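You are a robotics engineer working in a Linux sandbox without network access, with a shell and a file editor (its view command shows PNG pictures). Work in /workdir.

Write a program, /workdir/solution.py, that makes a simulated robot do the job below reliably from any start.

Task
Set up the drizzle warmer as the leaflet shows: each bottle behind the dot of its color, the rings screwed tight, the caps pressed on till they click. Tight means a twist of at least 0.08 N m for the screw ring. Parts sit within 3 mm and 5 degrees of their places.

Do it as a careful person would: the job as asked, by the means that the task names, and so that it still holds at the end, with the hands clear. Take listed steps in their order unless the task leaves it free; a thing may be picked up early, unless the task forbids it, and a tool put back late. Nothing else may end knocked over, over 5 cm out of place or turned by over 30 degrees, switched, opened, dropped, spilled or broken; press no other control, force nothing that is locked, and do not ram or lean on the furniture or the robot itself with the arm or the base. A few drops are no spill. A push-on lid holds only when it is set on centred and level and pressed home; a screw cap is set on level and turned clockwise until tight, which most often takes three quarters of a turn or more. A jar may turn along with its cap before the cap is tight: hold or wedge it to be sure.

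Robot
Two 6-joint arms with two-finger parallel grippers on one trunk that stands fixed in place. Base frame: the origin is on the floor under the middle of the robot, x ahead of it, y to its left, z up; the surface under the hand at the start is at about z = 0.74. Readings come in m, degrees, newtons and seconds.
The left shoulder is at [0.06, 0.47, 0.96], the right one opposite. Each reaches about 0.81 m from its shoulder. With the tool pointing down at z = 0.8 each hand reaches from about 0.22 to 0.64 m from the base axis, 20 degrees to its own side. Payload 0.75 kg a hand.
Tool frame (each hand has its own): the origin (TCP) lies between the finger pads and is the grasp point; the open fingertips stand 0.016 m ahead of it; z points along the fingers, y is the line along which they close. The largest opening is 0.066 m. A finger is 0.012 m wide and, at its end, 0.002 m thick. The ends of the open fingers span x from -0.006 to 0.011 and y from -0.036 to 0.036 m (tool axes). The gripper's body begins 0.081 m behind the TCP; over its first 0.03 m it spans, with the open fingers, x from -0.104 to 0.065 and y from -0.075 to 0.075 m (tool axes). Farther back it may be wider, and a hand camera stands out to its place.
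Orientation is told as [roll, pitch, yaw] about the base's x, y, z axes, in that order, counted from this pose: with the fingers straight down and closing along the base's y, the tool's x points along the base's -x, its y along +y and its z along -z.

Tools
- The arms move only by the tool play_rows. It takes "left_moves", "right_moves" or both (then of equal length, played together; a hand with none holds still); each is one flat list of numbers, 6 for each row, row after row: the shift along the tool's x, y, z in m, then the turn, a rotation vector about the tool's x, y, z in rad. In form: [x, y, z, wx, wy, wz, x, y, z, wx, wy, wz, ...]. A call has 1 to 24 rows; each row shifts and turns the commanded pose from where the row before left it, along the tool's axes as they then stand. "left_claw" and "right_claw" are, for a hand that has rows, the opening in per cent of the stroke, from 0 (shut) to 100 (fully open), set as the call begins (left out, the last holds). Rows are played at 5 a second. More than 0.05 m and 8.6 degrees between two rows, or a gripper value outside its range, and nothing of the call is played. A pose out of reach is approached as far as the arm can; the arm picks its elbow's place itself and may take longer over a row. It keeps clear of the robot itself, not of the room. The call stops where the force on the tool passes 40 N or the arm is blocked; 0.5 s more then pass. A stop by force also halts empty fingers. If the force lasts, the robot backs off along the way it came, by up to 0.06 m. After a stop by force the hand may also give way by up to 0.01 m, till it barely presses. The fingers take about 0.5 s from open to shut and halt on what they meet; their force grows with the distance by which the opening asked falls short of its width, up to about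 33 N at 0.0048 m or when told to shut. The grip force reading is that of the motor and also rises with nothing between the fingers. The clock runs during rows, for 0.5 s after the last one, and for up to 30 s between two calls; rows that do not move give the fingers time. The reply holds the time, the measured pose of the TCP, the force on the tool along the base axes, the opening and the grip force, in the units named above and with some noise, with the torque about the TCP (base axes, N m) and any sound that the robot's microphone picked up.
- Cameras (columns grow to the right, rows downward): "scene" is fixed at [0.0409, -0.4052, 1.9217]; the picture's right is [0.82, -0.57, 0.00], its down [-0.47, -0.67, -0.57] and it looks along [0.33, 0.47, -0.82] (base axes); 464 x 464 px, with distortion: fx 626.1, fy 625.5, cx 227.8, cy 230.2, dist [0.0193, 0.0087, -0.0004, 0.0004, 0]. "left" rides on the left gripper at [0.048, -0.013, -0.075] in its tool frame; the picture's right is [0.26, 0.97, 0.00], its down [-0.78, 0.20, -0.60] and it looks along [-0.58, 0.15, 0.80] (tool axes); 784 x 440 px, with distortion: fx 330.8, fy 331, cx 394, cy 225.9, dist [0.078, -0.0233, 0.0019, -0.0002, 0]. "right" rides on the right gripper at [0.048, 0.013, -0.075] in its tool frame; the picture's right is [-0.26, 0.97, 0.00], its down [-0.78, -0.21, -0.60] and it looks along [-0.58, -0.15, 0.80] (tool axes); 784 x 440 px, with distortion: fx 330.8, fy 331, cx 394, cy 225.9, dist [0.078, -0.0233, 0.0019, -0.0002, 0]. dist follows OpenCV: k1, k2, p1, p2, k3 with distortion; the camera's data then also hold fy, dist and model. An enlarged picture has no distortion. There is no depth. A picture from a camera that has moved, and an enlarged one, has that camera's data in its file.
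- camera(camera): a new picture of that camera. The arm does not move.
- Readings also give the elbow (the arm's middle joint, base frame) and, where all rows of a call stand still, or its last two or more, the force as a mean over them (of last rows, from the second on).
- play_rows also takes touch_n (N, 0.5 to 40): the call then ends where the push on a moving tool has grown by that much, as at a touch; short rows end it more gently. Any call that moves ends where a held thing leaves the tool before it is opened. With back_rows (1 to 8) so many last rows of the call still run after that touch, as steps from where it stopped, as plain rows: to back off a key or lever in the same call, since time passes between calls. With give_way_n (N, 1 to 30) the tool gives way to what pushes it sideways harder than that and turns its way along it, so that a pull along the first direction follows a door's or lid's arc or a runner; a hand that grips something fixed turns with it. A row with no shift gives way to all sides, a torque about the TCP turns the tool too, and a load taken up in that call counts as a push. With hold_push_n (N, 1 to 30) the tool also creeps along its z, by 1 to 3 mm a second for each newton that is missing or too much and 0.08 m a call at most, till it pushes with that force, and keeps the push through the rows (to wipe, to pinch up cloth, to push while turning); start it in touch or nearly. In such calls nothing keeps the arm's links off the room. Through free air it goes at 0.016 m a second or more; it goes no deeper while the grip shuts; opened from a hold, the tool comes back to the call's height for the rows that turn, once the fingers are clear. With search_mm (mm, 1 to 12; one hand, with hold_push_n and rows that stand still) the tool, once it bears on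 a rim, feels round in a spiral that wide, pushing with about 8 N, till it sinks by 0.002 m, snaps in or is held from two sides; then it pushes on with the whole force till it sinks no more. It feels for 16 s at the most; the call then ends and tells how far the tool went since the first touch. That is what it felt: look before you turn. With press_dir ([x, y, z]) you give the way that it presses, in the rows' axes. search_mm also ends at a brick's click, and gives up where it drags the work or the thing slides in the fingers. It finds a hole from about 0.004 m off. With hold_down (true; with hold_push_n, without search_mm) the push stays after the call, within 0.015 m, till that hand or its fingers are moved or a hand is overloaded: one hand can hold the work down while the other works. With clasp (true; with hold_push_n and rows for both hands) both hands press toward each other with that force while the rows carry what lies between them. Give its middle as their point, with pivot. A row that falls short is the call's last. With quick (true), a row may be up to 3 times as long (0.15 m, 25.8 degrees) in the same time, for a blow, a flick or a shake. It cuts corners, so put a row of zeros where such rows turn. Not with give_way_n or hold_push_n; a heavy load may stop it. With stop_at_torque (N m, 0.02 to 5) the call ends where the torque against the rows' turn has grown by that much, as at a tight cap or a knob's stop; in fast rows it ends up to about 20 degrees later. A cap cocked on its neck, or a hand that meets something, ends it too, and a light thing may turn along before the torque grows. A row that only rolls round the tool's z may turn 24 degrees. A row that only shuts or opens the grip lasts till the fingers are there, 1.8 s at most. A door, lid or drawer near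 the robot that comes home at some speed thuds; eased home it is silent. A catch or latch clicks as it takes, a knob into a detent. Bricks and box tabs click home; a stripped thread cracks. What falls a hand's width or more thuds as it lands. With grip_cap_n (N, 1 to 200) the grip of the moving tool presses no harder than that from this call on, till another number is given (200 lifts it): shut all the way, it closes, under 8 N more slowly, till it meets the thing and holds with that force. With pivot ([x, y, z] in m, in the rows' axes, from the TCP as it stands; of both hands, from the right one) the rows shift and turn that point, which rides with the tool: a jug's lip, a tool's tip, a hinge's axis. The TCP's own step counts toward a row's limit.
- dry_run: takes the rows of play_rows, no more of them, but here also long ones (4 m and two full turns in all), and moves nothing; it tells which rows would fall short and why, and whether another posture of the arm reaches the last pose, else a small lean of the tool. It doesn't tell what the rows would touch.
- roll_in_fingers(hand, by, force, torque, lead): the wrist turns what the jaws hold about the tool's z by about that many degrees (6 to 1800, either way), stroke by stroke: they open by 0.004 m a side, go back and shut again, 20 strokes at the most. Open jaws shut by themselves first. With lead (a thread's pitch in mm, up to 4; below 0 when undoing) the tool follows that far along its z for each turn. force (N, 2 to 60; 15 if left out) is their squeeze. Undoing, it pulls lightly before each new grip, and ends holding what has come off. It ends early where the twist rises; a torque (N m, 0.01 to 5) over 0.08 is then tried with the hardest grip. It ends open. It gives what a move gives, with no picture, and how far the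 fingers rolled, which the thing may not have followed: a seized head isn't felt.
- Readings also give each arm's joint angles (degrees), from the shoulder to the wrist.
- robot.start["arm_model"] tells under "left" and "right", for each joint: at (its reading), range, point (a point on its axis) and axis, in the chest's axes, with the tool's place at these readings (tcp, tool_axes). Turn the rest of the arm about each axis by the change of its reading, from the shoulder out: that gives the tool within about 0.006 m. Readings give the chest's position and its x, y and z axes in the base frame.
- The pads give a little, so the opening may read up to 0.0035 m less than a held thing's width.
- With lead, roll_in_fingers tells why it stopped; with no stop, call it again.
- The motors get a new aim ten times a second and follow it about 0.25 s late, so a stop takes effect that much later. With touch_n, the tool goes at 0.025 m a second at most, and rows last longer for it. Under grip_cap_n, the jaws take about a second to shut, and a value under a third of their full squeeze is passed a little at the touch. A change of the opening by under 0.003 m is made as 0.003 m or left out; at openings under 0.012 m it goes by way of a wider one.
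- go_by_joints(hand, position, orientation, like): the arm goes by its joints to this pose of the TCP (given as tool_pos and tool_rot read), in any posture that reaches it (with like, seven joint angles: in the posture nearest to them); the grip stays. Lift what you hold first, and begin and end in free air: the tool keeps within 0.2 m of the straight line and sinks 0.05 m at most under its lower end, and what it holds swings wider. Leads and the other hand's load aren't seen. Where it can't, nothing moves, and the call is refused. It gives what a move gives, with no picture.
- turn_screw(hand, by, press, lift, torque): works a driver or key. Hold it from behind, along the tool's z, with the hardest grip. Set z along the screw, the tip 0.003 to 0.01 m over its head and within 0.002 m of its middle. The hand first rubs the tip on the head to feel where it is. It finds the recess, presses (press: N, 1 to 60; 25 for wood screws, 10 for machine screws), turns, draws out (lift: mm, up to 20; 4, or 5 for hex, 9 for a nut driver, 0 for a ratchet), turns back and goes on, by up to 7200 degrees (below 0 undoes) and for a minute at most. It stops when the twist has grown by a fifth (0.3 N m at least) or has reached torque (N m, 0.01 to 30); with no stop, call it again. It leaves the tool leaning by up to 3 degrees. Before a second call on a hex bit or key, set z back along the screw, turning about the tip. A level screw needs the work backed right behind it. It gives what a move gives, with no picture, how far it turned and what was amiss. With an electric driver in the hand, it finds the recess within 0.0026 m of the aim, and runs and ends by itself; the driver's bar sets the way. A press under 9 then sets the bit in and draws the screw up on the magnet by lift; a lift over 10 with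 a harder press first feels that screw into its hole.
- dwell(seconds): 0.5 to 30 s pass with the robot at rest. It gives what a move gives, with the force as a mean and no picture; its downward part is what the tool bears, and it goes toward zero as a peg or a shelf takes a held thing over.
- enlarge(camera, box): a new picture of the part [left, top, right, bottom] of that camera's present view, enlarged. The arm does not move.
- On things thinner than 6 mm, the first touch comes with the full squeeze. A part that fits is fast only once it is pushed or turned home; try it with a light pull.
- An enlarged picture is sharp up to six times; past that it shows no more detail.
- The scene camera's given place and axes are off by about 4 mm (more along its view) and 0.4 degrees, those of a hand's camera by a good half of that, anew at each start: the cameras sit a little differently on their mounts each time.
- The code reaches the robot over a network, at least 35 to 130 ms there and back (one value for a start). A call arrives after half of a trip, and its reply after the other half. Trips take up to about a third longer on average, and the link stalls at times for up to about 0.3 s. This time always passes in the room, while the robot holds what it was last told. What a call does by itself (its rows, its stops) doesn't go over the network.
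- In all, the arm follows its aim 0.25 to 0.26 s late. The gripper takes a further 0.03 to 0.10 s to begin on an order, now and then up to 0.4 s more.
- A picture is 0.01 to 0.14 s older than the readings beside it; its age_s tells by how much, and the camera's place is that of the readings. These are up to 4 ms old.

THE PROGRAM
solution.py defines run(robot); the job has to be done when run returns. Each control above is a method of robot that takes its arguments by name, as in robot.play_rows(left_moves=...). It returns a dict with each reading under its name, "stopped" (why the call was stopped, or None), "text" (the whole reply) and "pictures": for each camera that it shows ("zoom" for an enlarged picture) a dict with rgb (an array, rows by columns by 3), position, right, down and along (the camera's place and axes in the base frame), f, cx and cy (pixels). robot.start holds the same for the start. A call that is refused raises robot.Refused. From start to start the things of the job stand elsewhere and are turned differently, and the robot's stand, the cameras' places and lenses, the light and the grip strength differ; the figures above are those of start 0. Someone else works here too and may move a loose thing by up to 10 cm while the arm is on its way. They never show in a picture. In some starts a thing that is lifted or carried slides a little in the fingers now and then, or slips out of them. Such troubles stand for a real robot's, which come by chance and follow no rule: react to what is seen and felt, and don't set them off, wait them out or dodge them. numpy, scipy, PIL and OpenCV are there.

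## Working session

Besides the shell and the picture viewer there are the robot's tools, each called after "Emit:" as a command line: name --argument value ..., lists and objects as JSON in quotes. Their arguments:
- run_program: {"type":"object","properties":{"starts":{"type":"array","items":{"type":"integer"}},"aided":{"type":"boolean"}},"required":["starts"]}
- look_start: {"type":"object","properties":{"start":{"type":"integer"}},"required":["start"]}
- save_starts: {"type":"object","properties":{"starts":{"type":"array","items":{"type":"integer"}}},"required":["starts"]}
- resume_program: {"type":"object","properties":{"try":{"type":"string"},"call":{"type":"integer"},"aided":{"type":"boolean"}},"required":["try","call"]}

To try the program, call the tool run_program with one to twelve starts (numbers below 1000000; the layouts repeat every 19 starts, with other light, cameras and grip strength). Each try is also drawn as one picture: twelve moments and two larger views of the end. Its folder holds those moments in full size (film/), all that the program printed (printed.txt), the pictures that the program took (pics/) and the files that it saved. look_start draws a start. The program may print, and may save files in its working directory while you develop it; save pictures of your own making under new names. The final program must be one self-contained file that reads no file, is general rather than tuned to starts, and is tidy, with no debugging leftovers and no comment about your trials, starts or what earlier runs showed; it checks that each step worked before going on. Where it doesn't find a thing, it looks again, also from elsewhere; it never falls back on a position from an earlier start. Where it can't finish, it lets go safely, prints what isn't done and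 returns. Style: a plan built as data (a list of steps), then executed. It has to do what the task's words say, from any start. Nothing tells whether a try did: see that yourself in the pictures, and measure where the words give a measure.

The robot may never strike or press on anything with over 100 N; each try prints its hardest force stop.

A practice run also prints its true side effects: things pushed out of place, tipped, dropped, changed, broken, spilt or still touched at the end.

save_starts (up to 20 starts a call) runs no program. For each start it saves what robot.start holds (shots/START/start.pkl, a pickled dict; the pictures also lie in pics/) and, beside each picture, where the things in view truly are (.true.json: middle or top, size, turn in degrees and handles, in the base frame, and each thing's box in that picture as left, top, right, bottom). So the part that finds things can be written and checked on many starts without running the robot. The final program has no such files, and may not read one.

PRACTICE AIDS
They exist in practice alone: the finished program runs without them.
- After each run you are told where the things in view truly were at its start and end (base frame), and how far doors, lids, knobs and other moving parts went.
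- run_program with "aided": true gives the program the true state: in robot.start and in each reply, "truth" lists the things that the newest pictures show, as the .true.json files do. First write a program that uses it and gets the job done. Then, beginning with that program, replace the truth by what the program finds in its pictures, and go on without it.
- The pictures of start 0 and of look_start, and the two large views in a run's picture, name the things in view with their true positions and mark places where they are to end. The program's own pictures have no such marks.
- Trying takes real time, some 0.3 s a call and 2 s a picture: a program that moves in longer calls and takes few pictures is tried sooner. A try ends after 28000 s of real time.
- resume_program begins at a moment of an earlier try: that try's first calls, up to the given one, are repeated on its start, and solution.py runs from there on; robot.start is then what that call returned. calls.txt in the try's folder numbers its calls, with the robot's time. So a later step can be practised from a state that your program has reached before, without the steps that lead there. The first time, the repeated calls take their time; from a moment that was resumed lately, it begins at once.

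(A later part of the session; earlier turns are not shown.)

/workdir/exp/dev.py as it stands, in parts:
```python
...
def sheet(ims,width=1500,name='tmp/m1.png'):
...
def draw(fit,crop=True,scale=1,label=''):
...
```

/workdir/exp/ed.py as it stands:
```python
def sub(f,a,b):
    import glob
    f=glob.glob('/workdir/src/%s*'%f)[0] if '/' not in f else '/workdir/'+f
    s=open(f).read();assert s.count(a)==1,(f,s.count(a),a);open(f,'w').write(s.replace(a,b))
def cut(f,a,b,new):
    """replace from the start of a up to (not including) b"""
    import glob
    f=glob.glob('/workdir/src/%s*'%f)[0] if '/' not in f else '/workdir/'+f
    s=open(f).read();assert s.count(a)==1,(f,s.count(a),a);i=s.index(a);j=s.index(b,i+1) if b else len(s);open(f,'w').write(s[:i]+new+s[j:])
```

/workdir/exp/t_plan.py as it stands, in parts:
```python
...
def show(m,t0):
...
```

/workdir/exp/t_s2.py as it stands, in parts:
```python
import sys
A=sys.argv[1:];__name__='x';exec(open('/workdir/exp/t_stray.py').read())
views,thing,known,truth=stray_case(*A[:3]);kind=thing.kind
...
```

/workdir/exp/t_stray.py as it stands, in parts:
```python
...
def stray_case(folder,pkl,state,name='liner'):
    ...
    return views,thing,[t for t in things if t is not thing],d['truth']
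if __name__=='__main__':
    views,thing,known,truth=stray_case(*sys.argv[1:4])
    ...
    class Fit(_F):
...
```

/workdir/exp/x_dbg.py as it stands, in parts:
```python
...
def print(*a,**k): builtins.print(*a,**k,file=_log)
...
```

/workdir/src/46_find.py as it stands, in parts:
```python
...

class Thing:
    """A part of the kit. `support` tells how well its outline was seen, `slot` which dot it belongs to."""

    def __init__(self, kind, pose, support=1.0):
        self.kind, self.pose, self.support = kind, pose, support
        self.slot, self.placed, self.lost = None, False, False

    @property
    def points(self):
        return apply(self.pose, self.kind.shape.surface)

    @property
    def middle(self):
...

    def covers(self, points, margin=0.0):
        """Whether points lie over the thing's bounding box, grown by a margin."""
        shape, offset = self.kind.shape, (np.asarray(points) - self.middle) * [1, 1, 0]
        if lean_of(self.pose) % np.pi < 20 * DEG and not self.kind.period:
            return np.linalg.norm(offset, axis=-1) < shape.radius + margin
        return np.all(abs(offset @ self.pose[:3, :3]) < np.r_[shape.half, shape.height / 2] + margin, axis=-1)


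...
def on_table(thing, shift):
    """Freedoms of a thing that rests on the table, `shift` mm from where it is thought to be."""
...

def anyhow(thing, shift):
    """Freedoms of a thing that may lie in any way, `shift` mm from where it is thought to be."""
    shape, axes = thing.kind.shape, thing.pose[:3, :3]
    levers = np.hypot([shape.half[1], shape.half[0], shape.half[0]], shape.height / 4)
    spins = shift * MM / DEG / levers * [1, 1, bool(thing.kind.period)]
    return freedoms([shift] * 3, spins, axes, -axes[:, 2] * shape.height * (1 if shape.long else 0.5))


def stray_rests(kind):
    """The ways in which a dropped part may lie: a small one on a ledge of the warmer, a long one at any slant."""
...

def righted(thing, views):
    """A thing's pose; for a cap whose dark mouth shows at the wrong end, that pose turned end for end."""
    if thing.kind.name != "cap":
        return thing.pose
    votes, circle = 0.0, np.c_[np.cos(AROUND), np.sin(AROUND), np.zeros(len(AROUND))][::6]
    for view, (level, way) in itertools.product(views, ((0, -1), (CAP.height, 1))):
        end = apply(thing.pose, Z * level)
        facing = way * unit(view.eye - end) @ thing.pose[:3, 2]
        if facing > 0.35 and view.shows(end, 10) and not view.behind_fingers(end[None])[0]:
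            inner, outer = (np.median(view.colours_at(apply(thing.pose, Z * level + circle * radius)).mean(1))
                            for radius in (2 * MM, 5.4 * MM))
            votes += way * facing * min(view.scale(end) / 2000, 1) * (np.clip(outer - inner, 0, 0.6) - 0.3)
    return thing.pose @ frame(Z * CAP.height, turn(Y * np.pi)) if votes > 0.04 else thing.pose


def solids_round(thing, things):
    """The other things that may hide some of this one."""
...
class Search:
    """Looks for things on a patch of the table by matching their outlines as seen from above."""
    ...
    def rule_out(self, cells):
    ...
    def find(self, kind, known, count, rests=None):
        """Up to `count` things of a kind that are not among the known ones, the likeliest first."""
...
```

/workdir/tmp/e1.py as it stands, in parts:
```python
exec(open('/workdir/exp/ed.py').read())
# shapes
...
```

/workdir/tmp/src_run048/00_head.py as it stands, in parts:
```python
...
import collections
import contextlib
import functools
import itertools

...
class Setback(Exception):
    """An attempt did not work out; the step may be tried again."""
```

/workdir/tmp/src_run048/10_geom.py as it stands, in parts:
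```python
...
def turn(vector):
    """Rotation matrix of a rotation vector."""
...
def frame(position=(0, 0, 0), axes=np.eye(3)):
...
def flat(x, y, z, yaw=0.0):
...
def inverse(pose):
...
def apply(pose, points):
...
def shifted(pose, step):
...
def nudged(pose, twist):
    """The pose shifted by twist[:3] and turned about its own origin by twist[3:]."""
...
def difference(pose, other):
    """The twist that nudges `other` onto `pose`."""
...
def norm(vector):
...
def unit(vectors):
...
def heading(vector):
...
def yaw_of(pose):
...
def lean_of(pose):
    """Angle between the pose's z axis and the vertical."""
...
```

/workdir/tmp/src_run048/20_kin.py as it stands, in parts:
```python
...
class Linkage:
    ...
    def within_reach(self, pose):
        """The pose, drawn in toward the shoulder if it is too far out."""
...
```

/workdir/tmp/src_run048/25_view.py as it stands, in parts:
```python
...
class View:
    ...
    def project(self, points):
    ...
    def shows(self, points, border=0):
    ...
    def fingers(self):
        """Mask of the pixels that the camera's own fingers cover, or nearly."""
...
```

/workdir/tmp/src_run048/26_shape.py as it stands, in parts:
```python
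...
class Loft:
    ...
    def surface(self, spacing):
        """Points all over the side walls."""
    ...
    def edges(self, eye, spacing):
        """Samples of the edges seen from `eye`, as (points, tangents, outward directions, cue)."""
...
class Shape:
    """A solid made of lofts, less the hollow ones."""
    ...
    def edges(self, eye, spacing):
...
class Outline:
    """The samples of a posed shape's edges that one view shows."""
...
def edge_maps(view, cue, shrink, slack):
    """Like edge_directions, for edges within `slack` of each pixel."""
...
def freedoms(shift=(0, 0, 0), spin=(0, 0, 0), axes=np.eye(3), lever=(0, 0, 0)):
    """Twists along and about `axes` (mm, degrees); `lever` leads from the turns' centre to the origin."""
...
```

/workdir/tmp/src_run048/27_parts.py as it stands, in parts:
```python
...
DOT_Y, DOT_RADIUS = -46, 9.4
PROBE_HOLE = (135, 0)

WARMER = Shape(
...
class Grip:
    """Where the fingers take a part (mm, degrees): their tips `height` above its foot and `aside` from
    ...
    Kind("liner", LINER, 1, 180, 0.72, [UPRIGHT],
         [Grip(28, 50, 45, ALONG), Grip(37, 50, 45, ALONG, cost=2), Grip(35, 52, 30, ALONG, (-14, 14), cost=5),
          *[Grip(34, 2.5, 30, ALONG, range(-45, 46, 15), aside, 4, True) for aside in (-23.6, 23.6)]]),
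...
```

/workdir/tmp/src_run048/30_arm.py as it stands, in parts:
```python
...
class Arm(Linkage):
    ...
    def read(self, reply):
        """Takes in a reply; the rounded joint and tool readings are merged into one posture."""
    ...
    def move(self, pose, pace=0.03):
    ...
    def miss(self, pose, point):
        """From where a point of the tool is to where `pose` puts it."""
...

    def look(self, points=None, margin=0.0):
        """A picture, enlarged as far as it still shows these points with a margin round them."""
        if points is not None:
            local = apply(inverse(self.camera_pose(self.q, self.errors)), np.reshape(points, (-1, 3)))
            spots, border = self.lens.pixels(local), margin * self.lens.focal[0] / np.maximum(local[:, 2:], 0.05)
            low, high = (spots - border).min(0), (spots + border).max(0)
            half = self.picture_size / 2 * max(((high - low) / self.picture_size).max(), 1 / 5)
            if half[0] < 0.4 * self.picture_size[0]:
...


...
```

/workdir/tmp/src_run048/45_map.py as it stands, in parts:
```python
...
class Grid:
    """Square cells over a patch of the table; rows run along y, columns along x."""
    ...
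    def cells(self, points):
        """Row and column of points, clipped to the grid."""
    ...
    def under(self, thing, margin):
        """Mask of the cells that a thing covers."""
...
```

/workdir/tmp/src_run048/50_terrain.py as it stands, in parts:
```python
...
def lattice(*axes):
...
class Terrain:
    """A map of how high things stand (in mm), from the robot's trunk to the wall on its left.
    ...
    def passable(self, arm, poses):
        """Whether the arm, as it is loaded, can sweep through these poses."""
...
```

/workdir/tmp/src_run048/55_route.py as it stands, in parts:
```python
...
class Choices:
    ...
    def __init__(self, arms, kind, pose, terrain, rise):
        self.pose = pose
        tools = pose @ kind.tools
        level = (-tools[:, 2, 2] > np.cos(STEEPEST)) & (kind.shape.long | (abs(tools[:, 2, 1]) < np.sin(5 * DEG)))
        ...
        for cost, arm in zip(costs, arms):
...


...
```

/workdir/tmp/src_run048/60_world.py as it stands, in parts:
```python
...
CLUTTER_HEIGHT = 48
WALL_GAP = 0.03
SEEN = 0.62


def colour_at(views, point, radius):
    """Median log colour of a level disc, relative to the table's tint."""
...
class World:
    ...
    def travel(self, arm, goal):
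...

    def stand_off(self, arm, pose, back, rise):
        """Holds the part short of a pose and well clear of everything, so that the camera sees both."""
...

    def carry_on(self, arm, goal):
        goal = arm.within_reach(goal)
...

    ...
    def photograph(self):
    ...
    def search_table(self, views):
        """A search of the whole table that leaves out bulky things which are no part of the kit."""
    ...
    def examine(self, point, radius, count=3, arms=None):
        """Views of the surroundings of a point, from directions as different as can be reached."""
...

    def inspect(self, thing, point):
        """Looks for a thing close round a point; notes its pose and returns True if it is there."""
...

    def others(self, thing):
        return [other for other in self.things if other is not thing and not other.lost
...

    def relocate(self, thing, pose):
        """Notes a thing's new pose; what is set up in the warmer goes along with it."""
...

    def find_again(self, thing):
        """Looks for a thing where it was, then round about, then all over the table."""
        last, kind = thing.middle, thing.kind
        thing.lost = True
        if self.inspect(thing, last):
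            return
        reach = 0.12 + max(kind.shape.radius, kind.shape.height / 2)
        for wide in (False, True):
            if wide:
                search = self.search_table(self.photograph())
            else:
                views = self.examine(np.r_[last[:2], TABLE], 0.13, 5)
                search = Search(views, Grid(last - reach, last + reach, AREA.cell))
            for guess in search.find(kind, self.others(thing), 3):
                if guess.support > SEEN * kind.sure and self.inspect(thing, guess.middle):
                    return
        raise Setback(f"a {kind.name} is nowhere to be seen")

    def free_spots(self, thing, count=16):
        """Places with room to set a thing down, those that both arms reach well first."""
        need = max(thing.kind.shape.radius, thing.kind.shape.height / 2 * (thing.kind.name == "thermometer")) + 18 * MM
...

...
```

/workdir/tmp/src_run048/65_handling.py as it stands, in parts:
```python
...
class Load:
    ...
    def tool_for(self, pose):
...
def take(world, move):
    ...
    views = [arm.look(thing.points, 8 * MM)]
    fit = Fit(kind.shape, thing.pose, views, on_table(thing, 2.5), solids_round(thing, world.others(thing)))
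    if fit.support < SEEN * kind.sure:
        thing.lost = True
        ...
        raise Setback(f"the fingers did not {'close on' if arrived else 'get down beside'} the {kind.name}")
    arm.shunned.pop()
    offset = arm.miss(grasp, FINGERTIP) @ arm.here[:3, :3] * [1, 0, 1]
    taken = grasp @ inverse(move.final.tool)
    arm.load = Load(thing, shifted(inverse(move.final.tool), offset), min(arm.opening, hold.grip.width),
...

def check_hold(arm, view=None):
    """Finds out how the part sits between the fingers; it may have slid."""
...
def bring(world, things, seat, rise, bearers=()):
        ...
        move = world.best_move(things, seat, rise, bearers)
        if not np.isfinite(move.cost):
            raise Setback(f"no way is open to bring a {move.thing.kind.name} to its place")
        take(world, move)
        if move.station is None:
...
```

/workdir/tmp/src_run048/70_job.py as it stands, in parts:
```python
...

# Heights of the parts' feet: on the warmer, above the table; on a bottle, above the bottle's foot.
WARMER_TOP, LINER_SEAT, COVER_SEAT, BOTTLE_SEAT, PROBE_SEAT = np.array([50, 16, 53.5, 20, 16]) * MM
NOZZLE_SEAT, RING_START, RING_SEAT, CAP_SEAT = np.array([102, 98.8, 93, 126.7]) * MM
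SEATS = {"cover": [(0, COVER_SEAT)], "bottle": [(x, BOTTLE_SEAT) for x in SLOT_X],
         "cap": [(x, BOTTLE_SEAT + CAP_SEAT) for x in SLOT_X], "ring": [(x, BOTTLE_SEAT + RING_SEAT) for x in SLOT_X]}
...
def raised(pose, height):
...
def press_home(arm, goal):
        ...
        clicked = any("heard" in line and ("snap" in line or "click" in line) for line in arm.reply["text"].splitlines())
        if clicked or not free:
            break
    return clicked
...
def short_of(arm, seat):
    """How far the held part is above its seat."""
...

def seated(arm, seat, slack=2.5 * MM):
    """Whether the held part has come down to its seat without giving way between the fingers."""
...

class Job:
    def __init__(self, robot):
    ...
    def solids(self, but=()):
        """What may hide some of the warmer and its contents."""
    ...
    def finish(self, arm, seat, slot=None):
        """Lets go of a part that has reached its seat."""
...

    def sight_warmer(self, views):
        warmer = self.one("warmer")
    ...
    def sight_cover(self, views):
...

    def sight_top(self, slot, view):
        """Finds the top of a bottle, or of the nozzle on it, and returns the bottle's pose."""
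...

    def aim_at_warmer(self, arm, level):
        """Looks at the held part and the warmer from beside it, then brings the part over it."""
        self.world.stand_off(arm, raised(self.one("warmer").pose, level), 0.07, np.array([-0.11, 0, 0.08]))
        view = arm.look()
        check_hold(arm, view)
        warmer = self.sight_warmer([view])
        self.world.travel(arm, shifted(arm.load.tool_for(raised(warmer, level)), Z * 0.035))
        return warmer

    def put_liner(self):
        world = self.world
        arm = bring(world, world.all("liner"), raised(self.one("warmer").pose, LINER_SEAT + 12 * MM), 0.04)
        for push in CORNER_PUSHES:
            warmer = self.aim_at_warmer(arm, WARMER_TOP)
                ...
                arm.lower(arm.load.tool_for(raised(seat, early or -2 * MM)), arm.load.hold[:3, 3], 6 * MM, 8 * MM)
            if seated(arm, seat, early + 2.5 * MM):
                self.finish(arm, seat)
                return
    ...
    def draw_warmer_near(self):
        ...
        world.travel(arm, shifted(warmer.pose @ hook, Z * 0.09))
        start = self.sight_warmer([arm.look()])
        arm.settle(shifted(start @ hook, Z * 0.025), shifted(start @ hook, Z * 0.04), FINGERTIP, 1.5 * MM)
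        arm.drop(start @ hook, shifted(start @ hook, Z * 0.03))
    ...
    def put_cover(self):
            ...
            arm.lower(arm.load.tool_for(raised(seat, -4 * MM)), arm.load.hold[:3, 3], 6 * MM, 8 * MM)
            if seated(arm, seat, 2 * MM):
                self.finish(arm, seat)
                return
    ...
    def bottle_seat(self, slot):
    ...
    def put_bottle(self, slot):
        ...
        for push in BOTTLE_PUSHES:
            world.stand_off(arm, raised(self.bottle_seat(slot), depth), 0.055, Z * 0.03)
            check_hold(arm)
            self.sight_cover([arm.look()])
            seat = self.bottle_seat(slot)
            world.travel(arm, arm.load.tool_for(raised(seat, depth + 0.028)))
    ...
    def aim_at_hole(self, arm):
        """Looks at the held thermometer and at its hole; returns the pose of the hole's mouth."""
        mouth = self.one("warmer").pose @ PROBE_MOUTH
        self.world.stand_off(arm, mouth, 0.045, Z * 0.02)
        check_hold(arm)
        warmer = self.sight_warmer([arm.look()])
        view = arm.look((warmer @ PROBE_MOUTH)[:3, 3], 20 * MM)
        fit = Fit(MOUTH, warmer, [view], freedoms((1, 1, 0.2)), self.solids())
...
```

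View /workdir/tmp/m1.png

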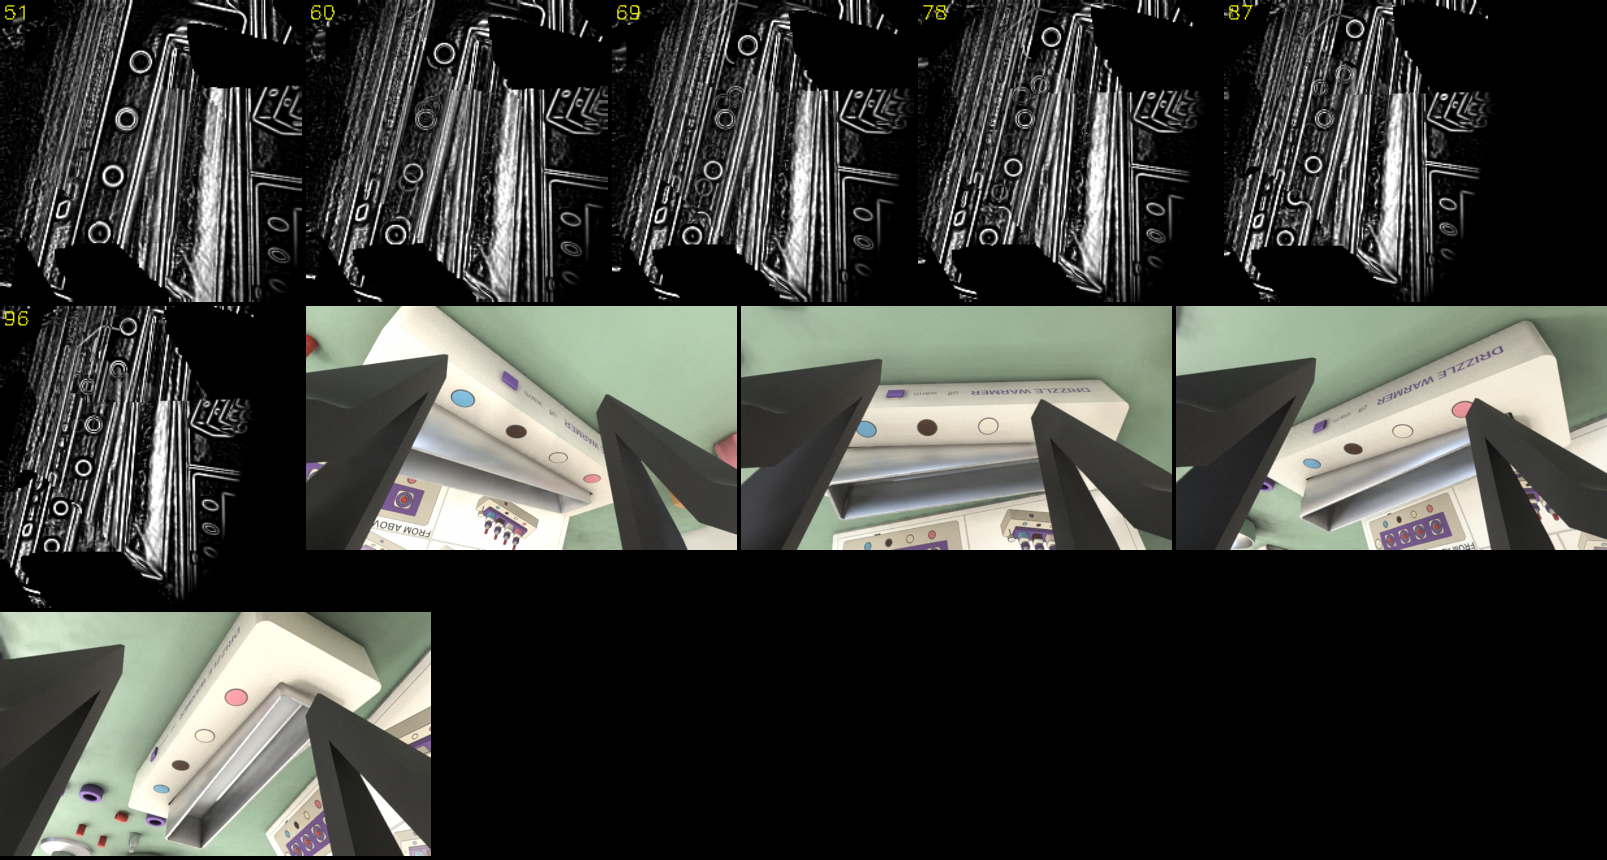

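```bash
cd /workdir && cp tmp/src_run048/46_find.py src/46_find.py && python - <<'E'
exec(open('exp/ed.py').read())
sub('46','''def righted(thing, views):''','''def anyhow(thing, shift):
    """Freedoms of a thing that may lie in any way, `shift` mm from where it is thought to be."""
    shape, axes = thing.kind.shape, thing.pose[:3, :3]
    levers = np.hypot([shape.half[1], shape.half[0], shape.half[0]], shape.height / 4)
    spins = shift * MM / DEG / levers * [1, 1, bool(thing.kind.period)]
    return freedoms([shift] * 3, spins, axes, -axes[:, 2] * shape.height * (1 if shape.long else 0.5))


def righted(thing, views):''')
s=open('src/46_find.py').read().rstrip('\n')+'\n'
s+='''

def straight_edges(view):
    """The rays to both ends of every long straight edge in a picture."""
    grey = cv2.cvtColor(view.rgb, cv2.COLOR_RGB2GRAY)
    ends = cv2.createLineSegmentDetector().detect(grey)[0].reshape(-1, 2, 2)
    u, v = np.clip(ends.mean(1), 0, view.size - 1).astype(int).T
    lengths = np.linalg.norm(ends[:, 0] - ends[:, 1], axis=1) * ~view.fingers[v, u]
    return view.rays(ends[np.argsort(-lengths)[:40]]).reshape(-1, 2, 3)


def poses_on_lines(views, near):
    """Poses with their x axis along an edge that two views may share, low over the table and near a point."""
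    lines = []
    for (view, rays), (other, others) in itertools.combinations(zip(views, map(straight_edges, views)), 2):
        planes = np.cross(others[:, 0], others[:, 1])
        spans = (planes @ (other.eye - view.eye))[:, None, None] / np.einsum("pk,nek->pne", planes, rays)
        lines.extend((view.eye + spans[..., None] * rays).reshape(-1, 2, 3))
    middles, runs = np.mean(lines, axis=1), np.diff(lines, axis=1)[:, 0]
    along = unit(runs)
    across = unit(np.cross(Z, along))
    poses = np.tile(np.eye(4), (len(lines), 1, 1))
    poses[:, :3] = np.stack([along, across, np.cross(along, across), middles], axis=2)
    return poses[(abs(middles[:, 2] - TABLE - 0.065) < 0.065) & (abs(along[:, 2]) < 0.45)
                 & (np.linalg.norm(middles - near, axis=1) < 0.2) & (np.linalg.norm(runs, axis=1) < 0.25)]


def best_matching(poses, samples, views, count):
    """The poses that lay most edge samples (as Shape.edges gives them) on edges; no two are alike."""
    points, tangents, outward, cue = samples
    scores = []
    for some in np.array_split(poses, len(poses) // 2000 + 1):
        at, ahead, out = (np.einsum("pij,nj->pni", some[:, :3, :3], points + 1e-4 * step) + some[:, None, :3, 3]
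                          for step in (0, tangents, outward))
        total, seen = 0, len(points) / 2
        for view in views:
            spots = view.project(at)
            normals = (view.project(ahead) - spots)[..., ::-1] * [-1, 1]
            normals *= np.sign(((view.project(out) - spots) * normals).sum(-1, keepdims=True))
            bins = np.rint(heading(np.moveaxis(normals, -1, 0)) * BINS / (2 * np.pi)).astype(int) % BINS
            u, v = np.moveaxis(np.clip(np.rint(spots), 0, view.size - 1).astype(int), -1, 0)
            shown = view.shows(at, 3) & ~view.fingers[v, u] & (((view.eye - at) * some[:, None, :3, 2]).sum(-1) > 0)
            total, seen = total + (edge_maps(view, cue, 1, 1)[bins, v, u] * shown).sum(1), seen + shown.sum(1)
        scores.extend(total / seen)
    places = np.sort(np.einsum("pij,nj->pni", poses[:, :3], np.c_[points, np.ones(len(points))]), axis=1)
    left, best = np.argsort(scores)[::-1], []
    while len(left) and len(best) < count:
        best.append(poses[left[0]])
        left = left[abs(places[left] - places[left[0]]).max((1, 2)) > 3 * MM]
    return np.array(best).reshape(-1, 4, 4)


def slanted_poses(shape, views, near):
    """Where a long part may lie at any slant: first one side of its rim is matched, then the other, then its ends."""
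    rim = shape.edges(Z, 10 * MM)[0]
    x, y = rim[0][:, :2].T
    side, middle = frame(-rim[0][y.argmax()] * [0, 1, 1]), (abs(x) < 0.06)
    poses = poses_on_lines(views, near) @ side
    poses = np.vstack([poses, poses @ inverse(side) @ flat(0, 0, 0, np.pi) @ side])
    rolls = [inverse(side) @ frame(axes=turn(X * roll * DEG)) @ side for roll in range(-100, 101, 4)]
    slides = [frame(X * step * MM) for step in range(-110, 111, 2)]
    for changes, wanted, count in (([np.eye(4)], middle & (y > 0), 40), (rolls, middle, 12), (slides, abs(y) < 1, 8)):
        poses = (poses[:, None] @ np.array(changes)).reshape(-1, 4, 4)
        poses = best_matching(poses, (*(part[wanted] for part in rim[:3]), rim[3]), views, count)
    return list(poses)
'''
open('src/46_find.py','w').write(s)
E
python - <<'E'
import re
s=open('/workdir/exp/t_stray.py').read()
s=s[:s.index("if __name__")]+'''def show(views,thing,known,truth):
    print([(t['centre'],t['yaw'],t['tilt']) for t in truth if thing.kind.name in t['name']]);t=time.time();shape=thing.kind.shape;fits=[]
    poses=slanted_poses(shape,views,thing.middle);print('%.1f s'%(time.time()-t))
    for pose in poses:
        s=Thing(thing.kind,pose);f=Fit(shape,pose,views,anyhow(s,1.5),solids_round(s,known));fits.append(f)
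        print('%.2f'%f.support,apply(f.pose,Z*shape.height/2)/MM,Rotation.from_matrix(f.pose[:3,:3]).as_euler('ZYX',degrees=True),'moved',difference(f.pose,pose)[:3]/MM)
    print('%.1f s'%(time.time()-t));return max(fits,key=lambda f:f.support)
if __name__=='__main__':
    sheet(draw(show(*stray_case(*sys.argv[1:4])),False),1600)
'''
open('/workdir/exp/t_stray.py','w').write(s)
E
python exp/t_stray.py 048_start2 inspect_117.pkl state_105.pkl
```

```text
[([0.632, 0.166, 0.796], -103.0, 9)]
0.7 s
0.66 [ 623.00  169.81  793.73] [ 77.16   8.38   6.21] moved [-1.84 -0.10 -0.42]
0.67 [ 622.54  167.86  793.95] [ 77.31   8.22   6.42] moved [ 1.51 -0.24  0.40]
0.68 [ 625.93  171.71  795.24] [-104.04   -9.11   -0.67] moved [ 0.12  0.45 -0.00]
0.63 [ 623.41  172.03  793.21] [ 77.18   8.37   6.60] moved [ 1.25 -0.34  0.57]
0.67 [ 625.11  178.14  792.57] [ 77.12   8.41   5.83] moved [-1.39  0.49 -0.38]
0.67 [ 624.09  173.97  793.19] [ 77.22   8.31   5.96] moved [-1.39  0.32 -0.68]
0.55 [ 626.93  174.89  794.52] [-104.10   -9.14   -0.72] moved [ 0.12 -0.20 -0.07]
0.36 [ 621.51  163.92  794.40] [ 77.34   8.23   6.77] moved [ 1.23 -0.30  0.31]
1.9 s
```

View /workdir/tmp/m1.png

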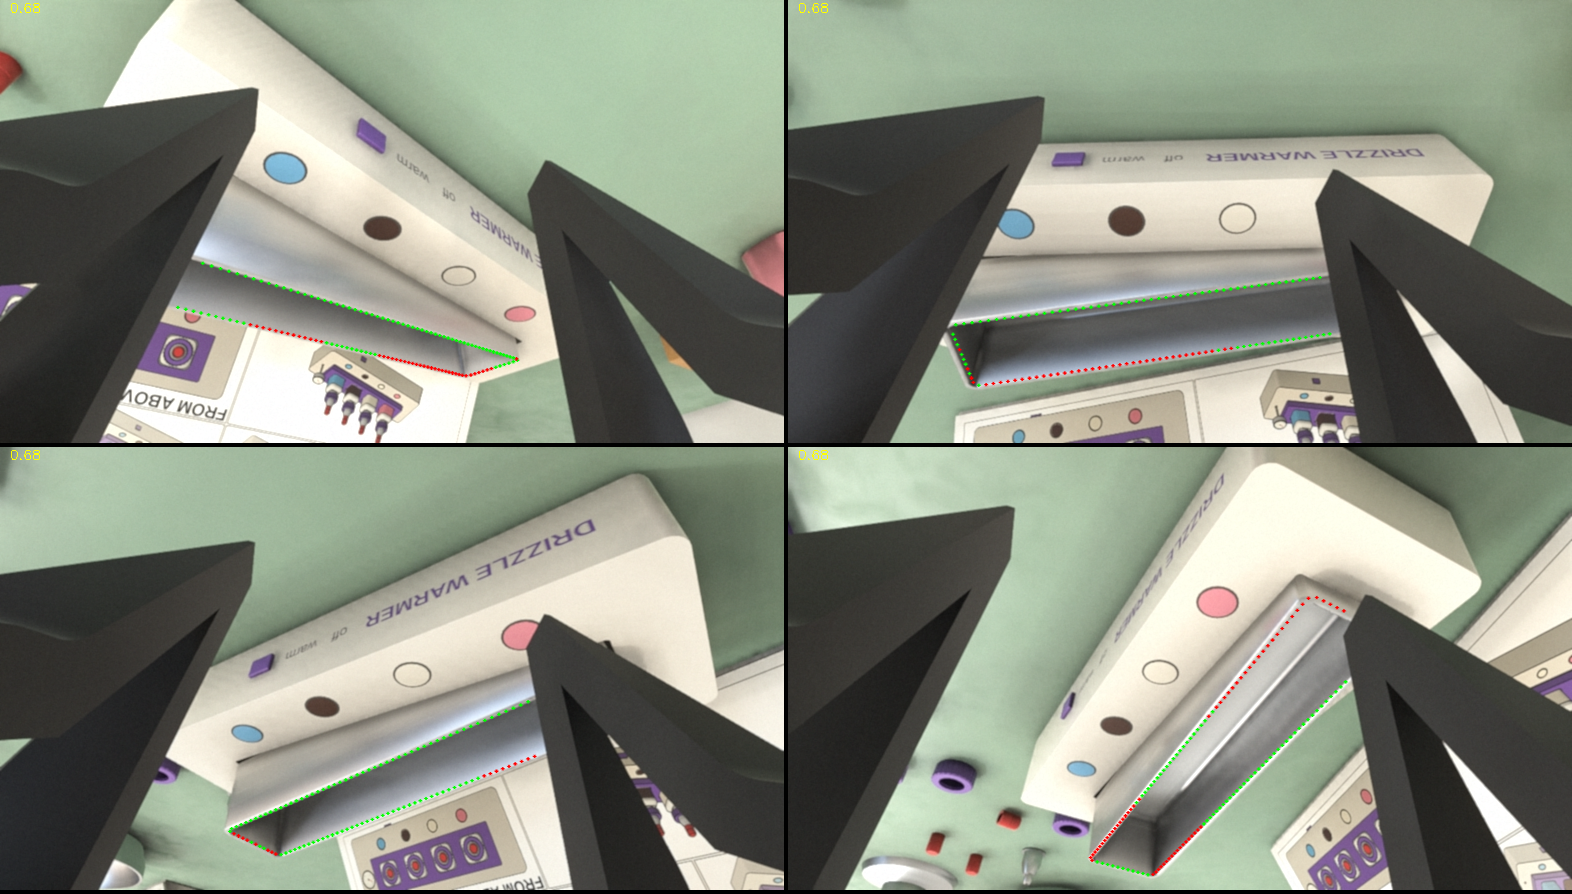

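```bash
cd /workdir && python - <<'E'
exec(open('exp/ed.py').read())
# heights move to the parts' section
blk='''# Heights of the parts' feet: on the warmer, above the table; on a bottle, above the bottle's foot.
WARMER_TOP, LINER_SEAT, COVER_SEAT, BOTTLE_SEAT, PROBE_SEAT = np.array([50, 16, 53.5, 20, 16]) * MM
NOZZLE_SEAT, RING_START, RING_SEAT, CAP_SEAT = np.array([102, 98.8, 93, 126.7]) * MM
'''
sub('70',blk,'')
sub('27','PROBE_HOLE = (135, 0)\n','PROBE_HOLE = (135, 0)\n'+blk)
sub('27','Grip(35, 52, 30, ALONG, (-14, 14), cost=5)','Grip(27, 52, 30, ALONG, (-14, 14), cost=5)')
sub('46','''    """A part of the kit. `support` tells how well its outline was seen, `slot` which dot it belongs to."""''',
'''    """A part of the kit.

    `support` tells how well its outline was seen, `slot` which dot it belongs to, `seat` where it is being put.
    """''')
sub('46','self.slot, self.placed, self.lost = None, False, False','self.slot, self.seat, self.placed, self.lost = None, None, False, False')
sub('46','''    def covers(self, points''','''    def shown_by(self, fit):
        """Whether a fit shows the thing; a weak one counts only right where the thing is expected."""
        return fit.support > self.kind.sure * (SEEN if norm((fit.pose - self.pose)[:3, 3]) < 3.5 * MM else 0.85)

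    def covers(self, points''')
sub('46','''class Thing:''','''SEEN = 0.62


class Thing:''')
sub('60','WALL_GAP = 0.03\nSEEN = 0.62\n','WALL_GAP = 0.03\nLEDGES = (WARMER_TOP, COVER_SEAT + COVER.height)\n')
cut('60','    def stand_off(','    def carry_on','''    def stand_offs(self, arm, pose, offset, sight, hiders):
        """Tool poses that hold the part beside a pose, clear of everything; the best views of `sight` come first."""
        tool, terrain, load, options = shifted(arm.load.tool_for(pose), offset), self.terrain(), arm.load, []
        for step in lattice((-20, 20, 55), (-70, -35, 0, 35, 70), [0]) @ turn(Z * yaw_of(tool)).T:
            goals = (arm.within_reach(shifted(tool, step + Z * more)) for more in np.arange(0, 0.2, 0.015))
            goal = next((goal for goal in goals if terrain.passable(arm, goal[None])), None)
            if goal is not None:
                seen = Outline(*sight.solid, arm.view_from(goal), [*hiders, (load.thing.kind.shape, goal @ load.hold)])
                worth = (1 / (np.linalg.norm((seen.points - pose[:3, 3])[:, :2], axis=1) + 5 * MM)).sum()
                options.append((8 * norm((goal - tool)[:3, 3]) - np.log(worth + 1), goal))
        return [goal for _, goal in sorted(options, key=lambda option: option[0])]

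''')
sub('30','''    def look(self, points=None''','''    def view_from(self, tool):
        """The view that the camera would have with the tool at a pose, less its picture."""
        view = copy.copy(self.lens)
        view.tool, view.pose, view.opening = tool, tool @ nudged(self.mount, self.errors[10:16]), self.opening
        return view

    def look(self, points=None''')
sub('00','import contextlib\n','import contextlib\nimport copy\n')
cut('60','    def inspect(self, thing, point):','    def others(','''    def sightings(self, thing, views, grid, count):
        """Where a thing may be, the likeliest first: on the table or, after a fall, on or against the warmer."""
        kind, others, middle = thing.kind, self.others(thing), grid.floor.mean((0, 1))
        found = Search(views, grid).find(kind, others, count)
        if kind.holds and not (found and found[0].support > kind.sure):
            poses = slanted_poses(kind.shape, views, middle) if kind.shape.long else []
            strays = []
            for stray in (Thing(kind, pose) for pose in [*poses, thing.seat] if pose is not None):
                fit = Fit(kind.shape, stray.pose, views, anyhow(stray, 1.5), solids_round(stray, others))
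                strays.append(Thing(kind, fit.pose, fit.support - 0.05))
            if not kind.shape.long:
                search = Search(views, grid)
                search.rule_out(~grid.under(self.all("warmer")[0], kind.shape.radius))
                strays += search.find(kind, [other for other in others if not other.kind.shape.long], 1,
                                      [shifted(rest, Z * ledge) for rest in kind.rests for ledge in LEDGES])
            found += sorted(strays, key=lambda stray: -stray.support)[:1]
        return sorted((guess for guess in found if guess.support > SEEN * kind.sure), key=lambda guess: -guess.support)

    def inspect(self, thing, point):
        """Looks for a thing close round a point; notes its pose and returns True if it is there."""
        shape = thing.kind.shape
        radius = max(shape.radius, shape.height / 2) + 18 * MM
        for _ in range(3):
            grid = Grid(point - radius, point + radius, AREA.cell if radius > 0.05 else 0.7 * MM)
            found = self.sightings(thing, self.examine(point, radius, 4), grid, 1)
            if not found or found[0].support < SEEN * thing.kind.sure + 0.05:
                break
            point, last = found[0].middle, point
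            if norm(point - last) < 0.5 * radius:
                self.relocate(thing, found[0].pose)
                thing.support = 1.0
                return True
        return False

''')
cut('60','    def find_again(self, thing):','    def free_spots','''    def find_again(self, thing):
        """Looks for a thing where it was, then round about, then all over the table."""
        last, shape = thing.middle, thing.kind.shape
        thing.lost = True
        ground = Terrain(self.clutter, self.others(thing), self.wall).layers[(*AREA.cells(last), 0)] * MM
        last[2] = min(last[2], TABLE + ground + shape.height / 2)
        if self.inspect(thing, last):
            return
        reach = 0.12 + max(shape.radius, shape.height / 2)
        for wide in (False, True):
            if wide:
                guesses = self.search_table(self.photograph()).find(thing.kind, self.others(thing), 3)
            else:
                views = self.examine(np.r_[last[:2], TABLE], 0.13, 5)
                guesses = self.sightings(thing, views, Grid(last - reach, last + reach, AREA.cell), 3)
            if any(guess.support > SEEN * thing.kind.sure and self.inspect(thing, guess.middle) for guess in guesses):
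                return
        raise Setback(f"a {thing.kind.name} is nowhere to be seen")

''')
sub('65','''    fit = Fit(kind.shape, thing.pose, views, on_table(thing, 2.5), solids_round(thing, world.others(thing)))
    if fit.support < SEEN * kind.sure:''','''    freedom = on_table(thing, 2.5) if thing.at_rest else anyhow(thing, 1.5)
    fit = Fit(kind.shape, thing.pose, views, freedom, solids_round(thing, world.others(thing)))
    if not thing.shown_by(fit):''')
sub('65','''    arm.shunned.pop()
''','''    arm.shunned.pop()
    thing.seat = move.target if move.station is None else None
''')
sub('65','''        if not np.isfinite(move.cost):
            raise''','''        if not np.isfinite(move.cost):
            move.thing.lost = True
            raise''')
sub('70','''        if clicked or not free:
            break''','''        if clicked or not free or miss[2] > 4 * MM:
            break''')
cut('70','def seated(','class Job:','''def upright(shape, pose):
    return lean_of(pose) < min(4 * MM / shape.radius, 5 * DEG) or shape.long and abs(pose[2, 0]) < 4 * MM / shape.radius


def seated(arm, seat, slack=2.5 * MM):
    """Whether the held part has come down to its seat without giving way between the fingers."""
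    if short_of(arm, seat) < slack:
        with contextlib.suppress(Setback):
            check_hold(arm)
    thing = arm.load.thing
    return short_of(arm, seat) < slack and lean_of(thing.pose) < min(3 * MM / thing.kind.shape.radius, 6 * DEG)


def check_seat(thing, fit):
    """Counts a part as loose again unless the fit shows it upright on its seat."""
    shape = thing.kind.shape
    rise = apply(fit.pose - thing.pose, shape.surface[:, [0]] * X)[:, 2]
    thing.lost = fit.support < SEEN * thing.kind.sure
    if thing.lost or abs(rise).max() > (4 if shape.long else 3) * MM or lean_of(fit.pose) > 5 * DEG:
        thing.pose, thing.placed, thing.lost = fit.pose, False, thing.lost or shape.long
        raise Setback(f"the {thing.kind.name} does not sit as it should")


''')
cut('70','def upright(','def seated(','')
cut('70','    def sight_warmer(','    def sight_top','''    def sight(self, thing, view):
        """Fits the warmer or its cover to a view; returns whether it is where it was."""
        fit = Fit(thing.kind.shape, thing.pose, [view], on_table(thing, 1.5), self.solids([thing]))
        if fit.support > 0.8 * thing.kind.sure:
            self.world.relocate(thing, fit.pose)
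        return fit.support > 0.8 * thing.kind.sure

    def sight_from_beside(self, arm, name, pose, offset):
        """Holds the part beside the pose that it is to come to, and looks at it and at what it goes onto."""
        world, thing = self.world, self.one(name)
        hiders = self.solids([thing, arm.load.thing])
        for goal in world.stand_offs(arm, pose, offset, thing, hiders)[:5:2]:
            world.travel(arm, goal)
            view = arm.look()
            check_hold(arm, view if arm.load.thing.kind.shape.long else None)
            if self.sight(thing, view):
                return thing.pose
        self.one("warmer").lost = True
        raise Setback(f"the {name} is not where it was")

''')
cut('70','    def aim_at_warmer(','    def put_liner','''    def aim_at_warmer(self, arm, level):
        """Looks at the held part and the warmer from beside it, then brings the part over it."""
        warmer = self.sight_from_beside(arm, "warmer", raised(self.one("warmer").pose, level), np.array([-0.11, 0, 0.08]))
        self.world.travel(arm, shifted(arm.load.tool_for(raised(warmer, level)), Z * 0.035))
        return warmer

    def leave_in_well(self, arm, seat):
        """Lets go of the liner or the cover and looks whether it has stayed level on its seat."""
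        thing = self.finish(arm, seat)
        freedom = freedoms((1, 1, 2), (0.5, 1.5, 0.3), seat[:3, :3])
        check_seat(thing, Fit(thing.kind.shape, seat, [arm.look()], freedom))

''')
sub('70','''            if seated(arm, seat, early + 2.5 * MM):
                self.finish(arm, seat)''','''            if seated(arm, seat, early + 2.5 * MM):
                self.leave_in_well(arm, seat)''')
sub('70','''            if seated(arm, seat, 2 * MM):
                self.finish(arm, seat)''','''            if seated(arm, seat, 2 * MM):
                self.leave_in_well(arm, seat)''')
sub('70','''        start = self.sight_warmer([arm.look()])
''','''        if not self.sight(warmer, arm.look()):
            warmer.lost = True
            raise Setback("the warmer is not where it was")
        start = warmer.pose
''')
sub('70','''            world.stand_off(arm, raised(self.bottle_seat(slot), depth), 0.055, Z * 0.03)
            check_hold(arm)
            self.sight_cover([arm.look()])
''','''            self.sight_from_beside(arm, "cover", raised(self.bottle_seat(slot), depth), Z * 0.03)
''')
sub('70','''        mouth = self.one("warmer").pose @ PROBE_MOUTH
        self.world.stand_off(arm, mouth, 0.045, Z * 0.02)
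        check_hold(arm)
        warmer = self.sight_warmer([arm.look()])
''','''        warmer = self.sight_from_beside(arm, "warmer", self.one("warmer").pose @ PROBE_MOUTH, Z * 0.02)
''')
E
sed -i 's/pose @ kind.tools$/pose @ kind.tools/' src/55_route.py; grep -n "sight_warmer\|sight_cover\|stand_off\b" src/*.py exp/x_dbg.py; ./build.sh exp/x_dbg.py; cat exp/x_r.py exp/x_short.py
```

```text
def test(job):
    w=job.world;a=w.arms[0];W=job.one('warmer').pose
    a.grip(.03)
    for t in w.things: print(t.kind.name,apply(inverse(W),t.middle)/MM,end=';')
    print()
    for tilt in(37.5,45,52.5,60,68):
        P=W@hand_pose(np.array([-.146,.102,.095]),90*DEG,tilt*DEG)
        w.travel(a,shifted(P,Z*.02));a.drop(P,shifted(P,Z*.015))
        low=shifted(P,-Z*(.095-.021))
        a.lower(low,press=9*MM,stride=3*MM)
        H=inverse(W)@a.here;pts=apply(H,PALM_POINTS)
        print('tilt',tilt,'true %.1f'%(np.arccos(-H[2,2])/DEG),'tcp',H[:3,3]/MM,'model low %.1f'%(pts[:,2].min()/MM-50),'F',_force(a),'over %.1f'%((a.here-a.aim)[2,3]/MM))
        cv2.imwrite('zoom%d.png'%tilt,a.robot.enlarge(camera='scene',box=[155,95,245,185])['pictures']['zoom']['rgb'][...,::-1])
        a.lift(.06)
D.more=400
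resumed('045_start4',73,test)
del PLAN[4:]
```

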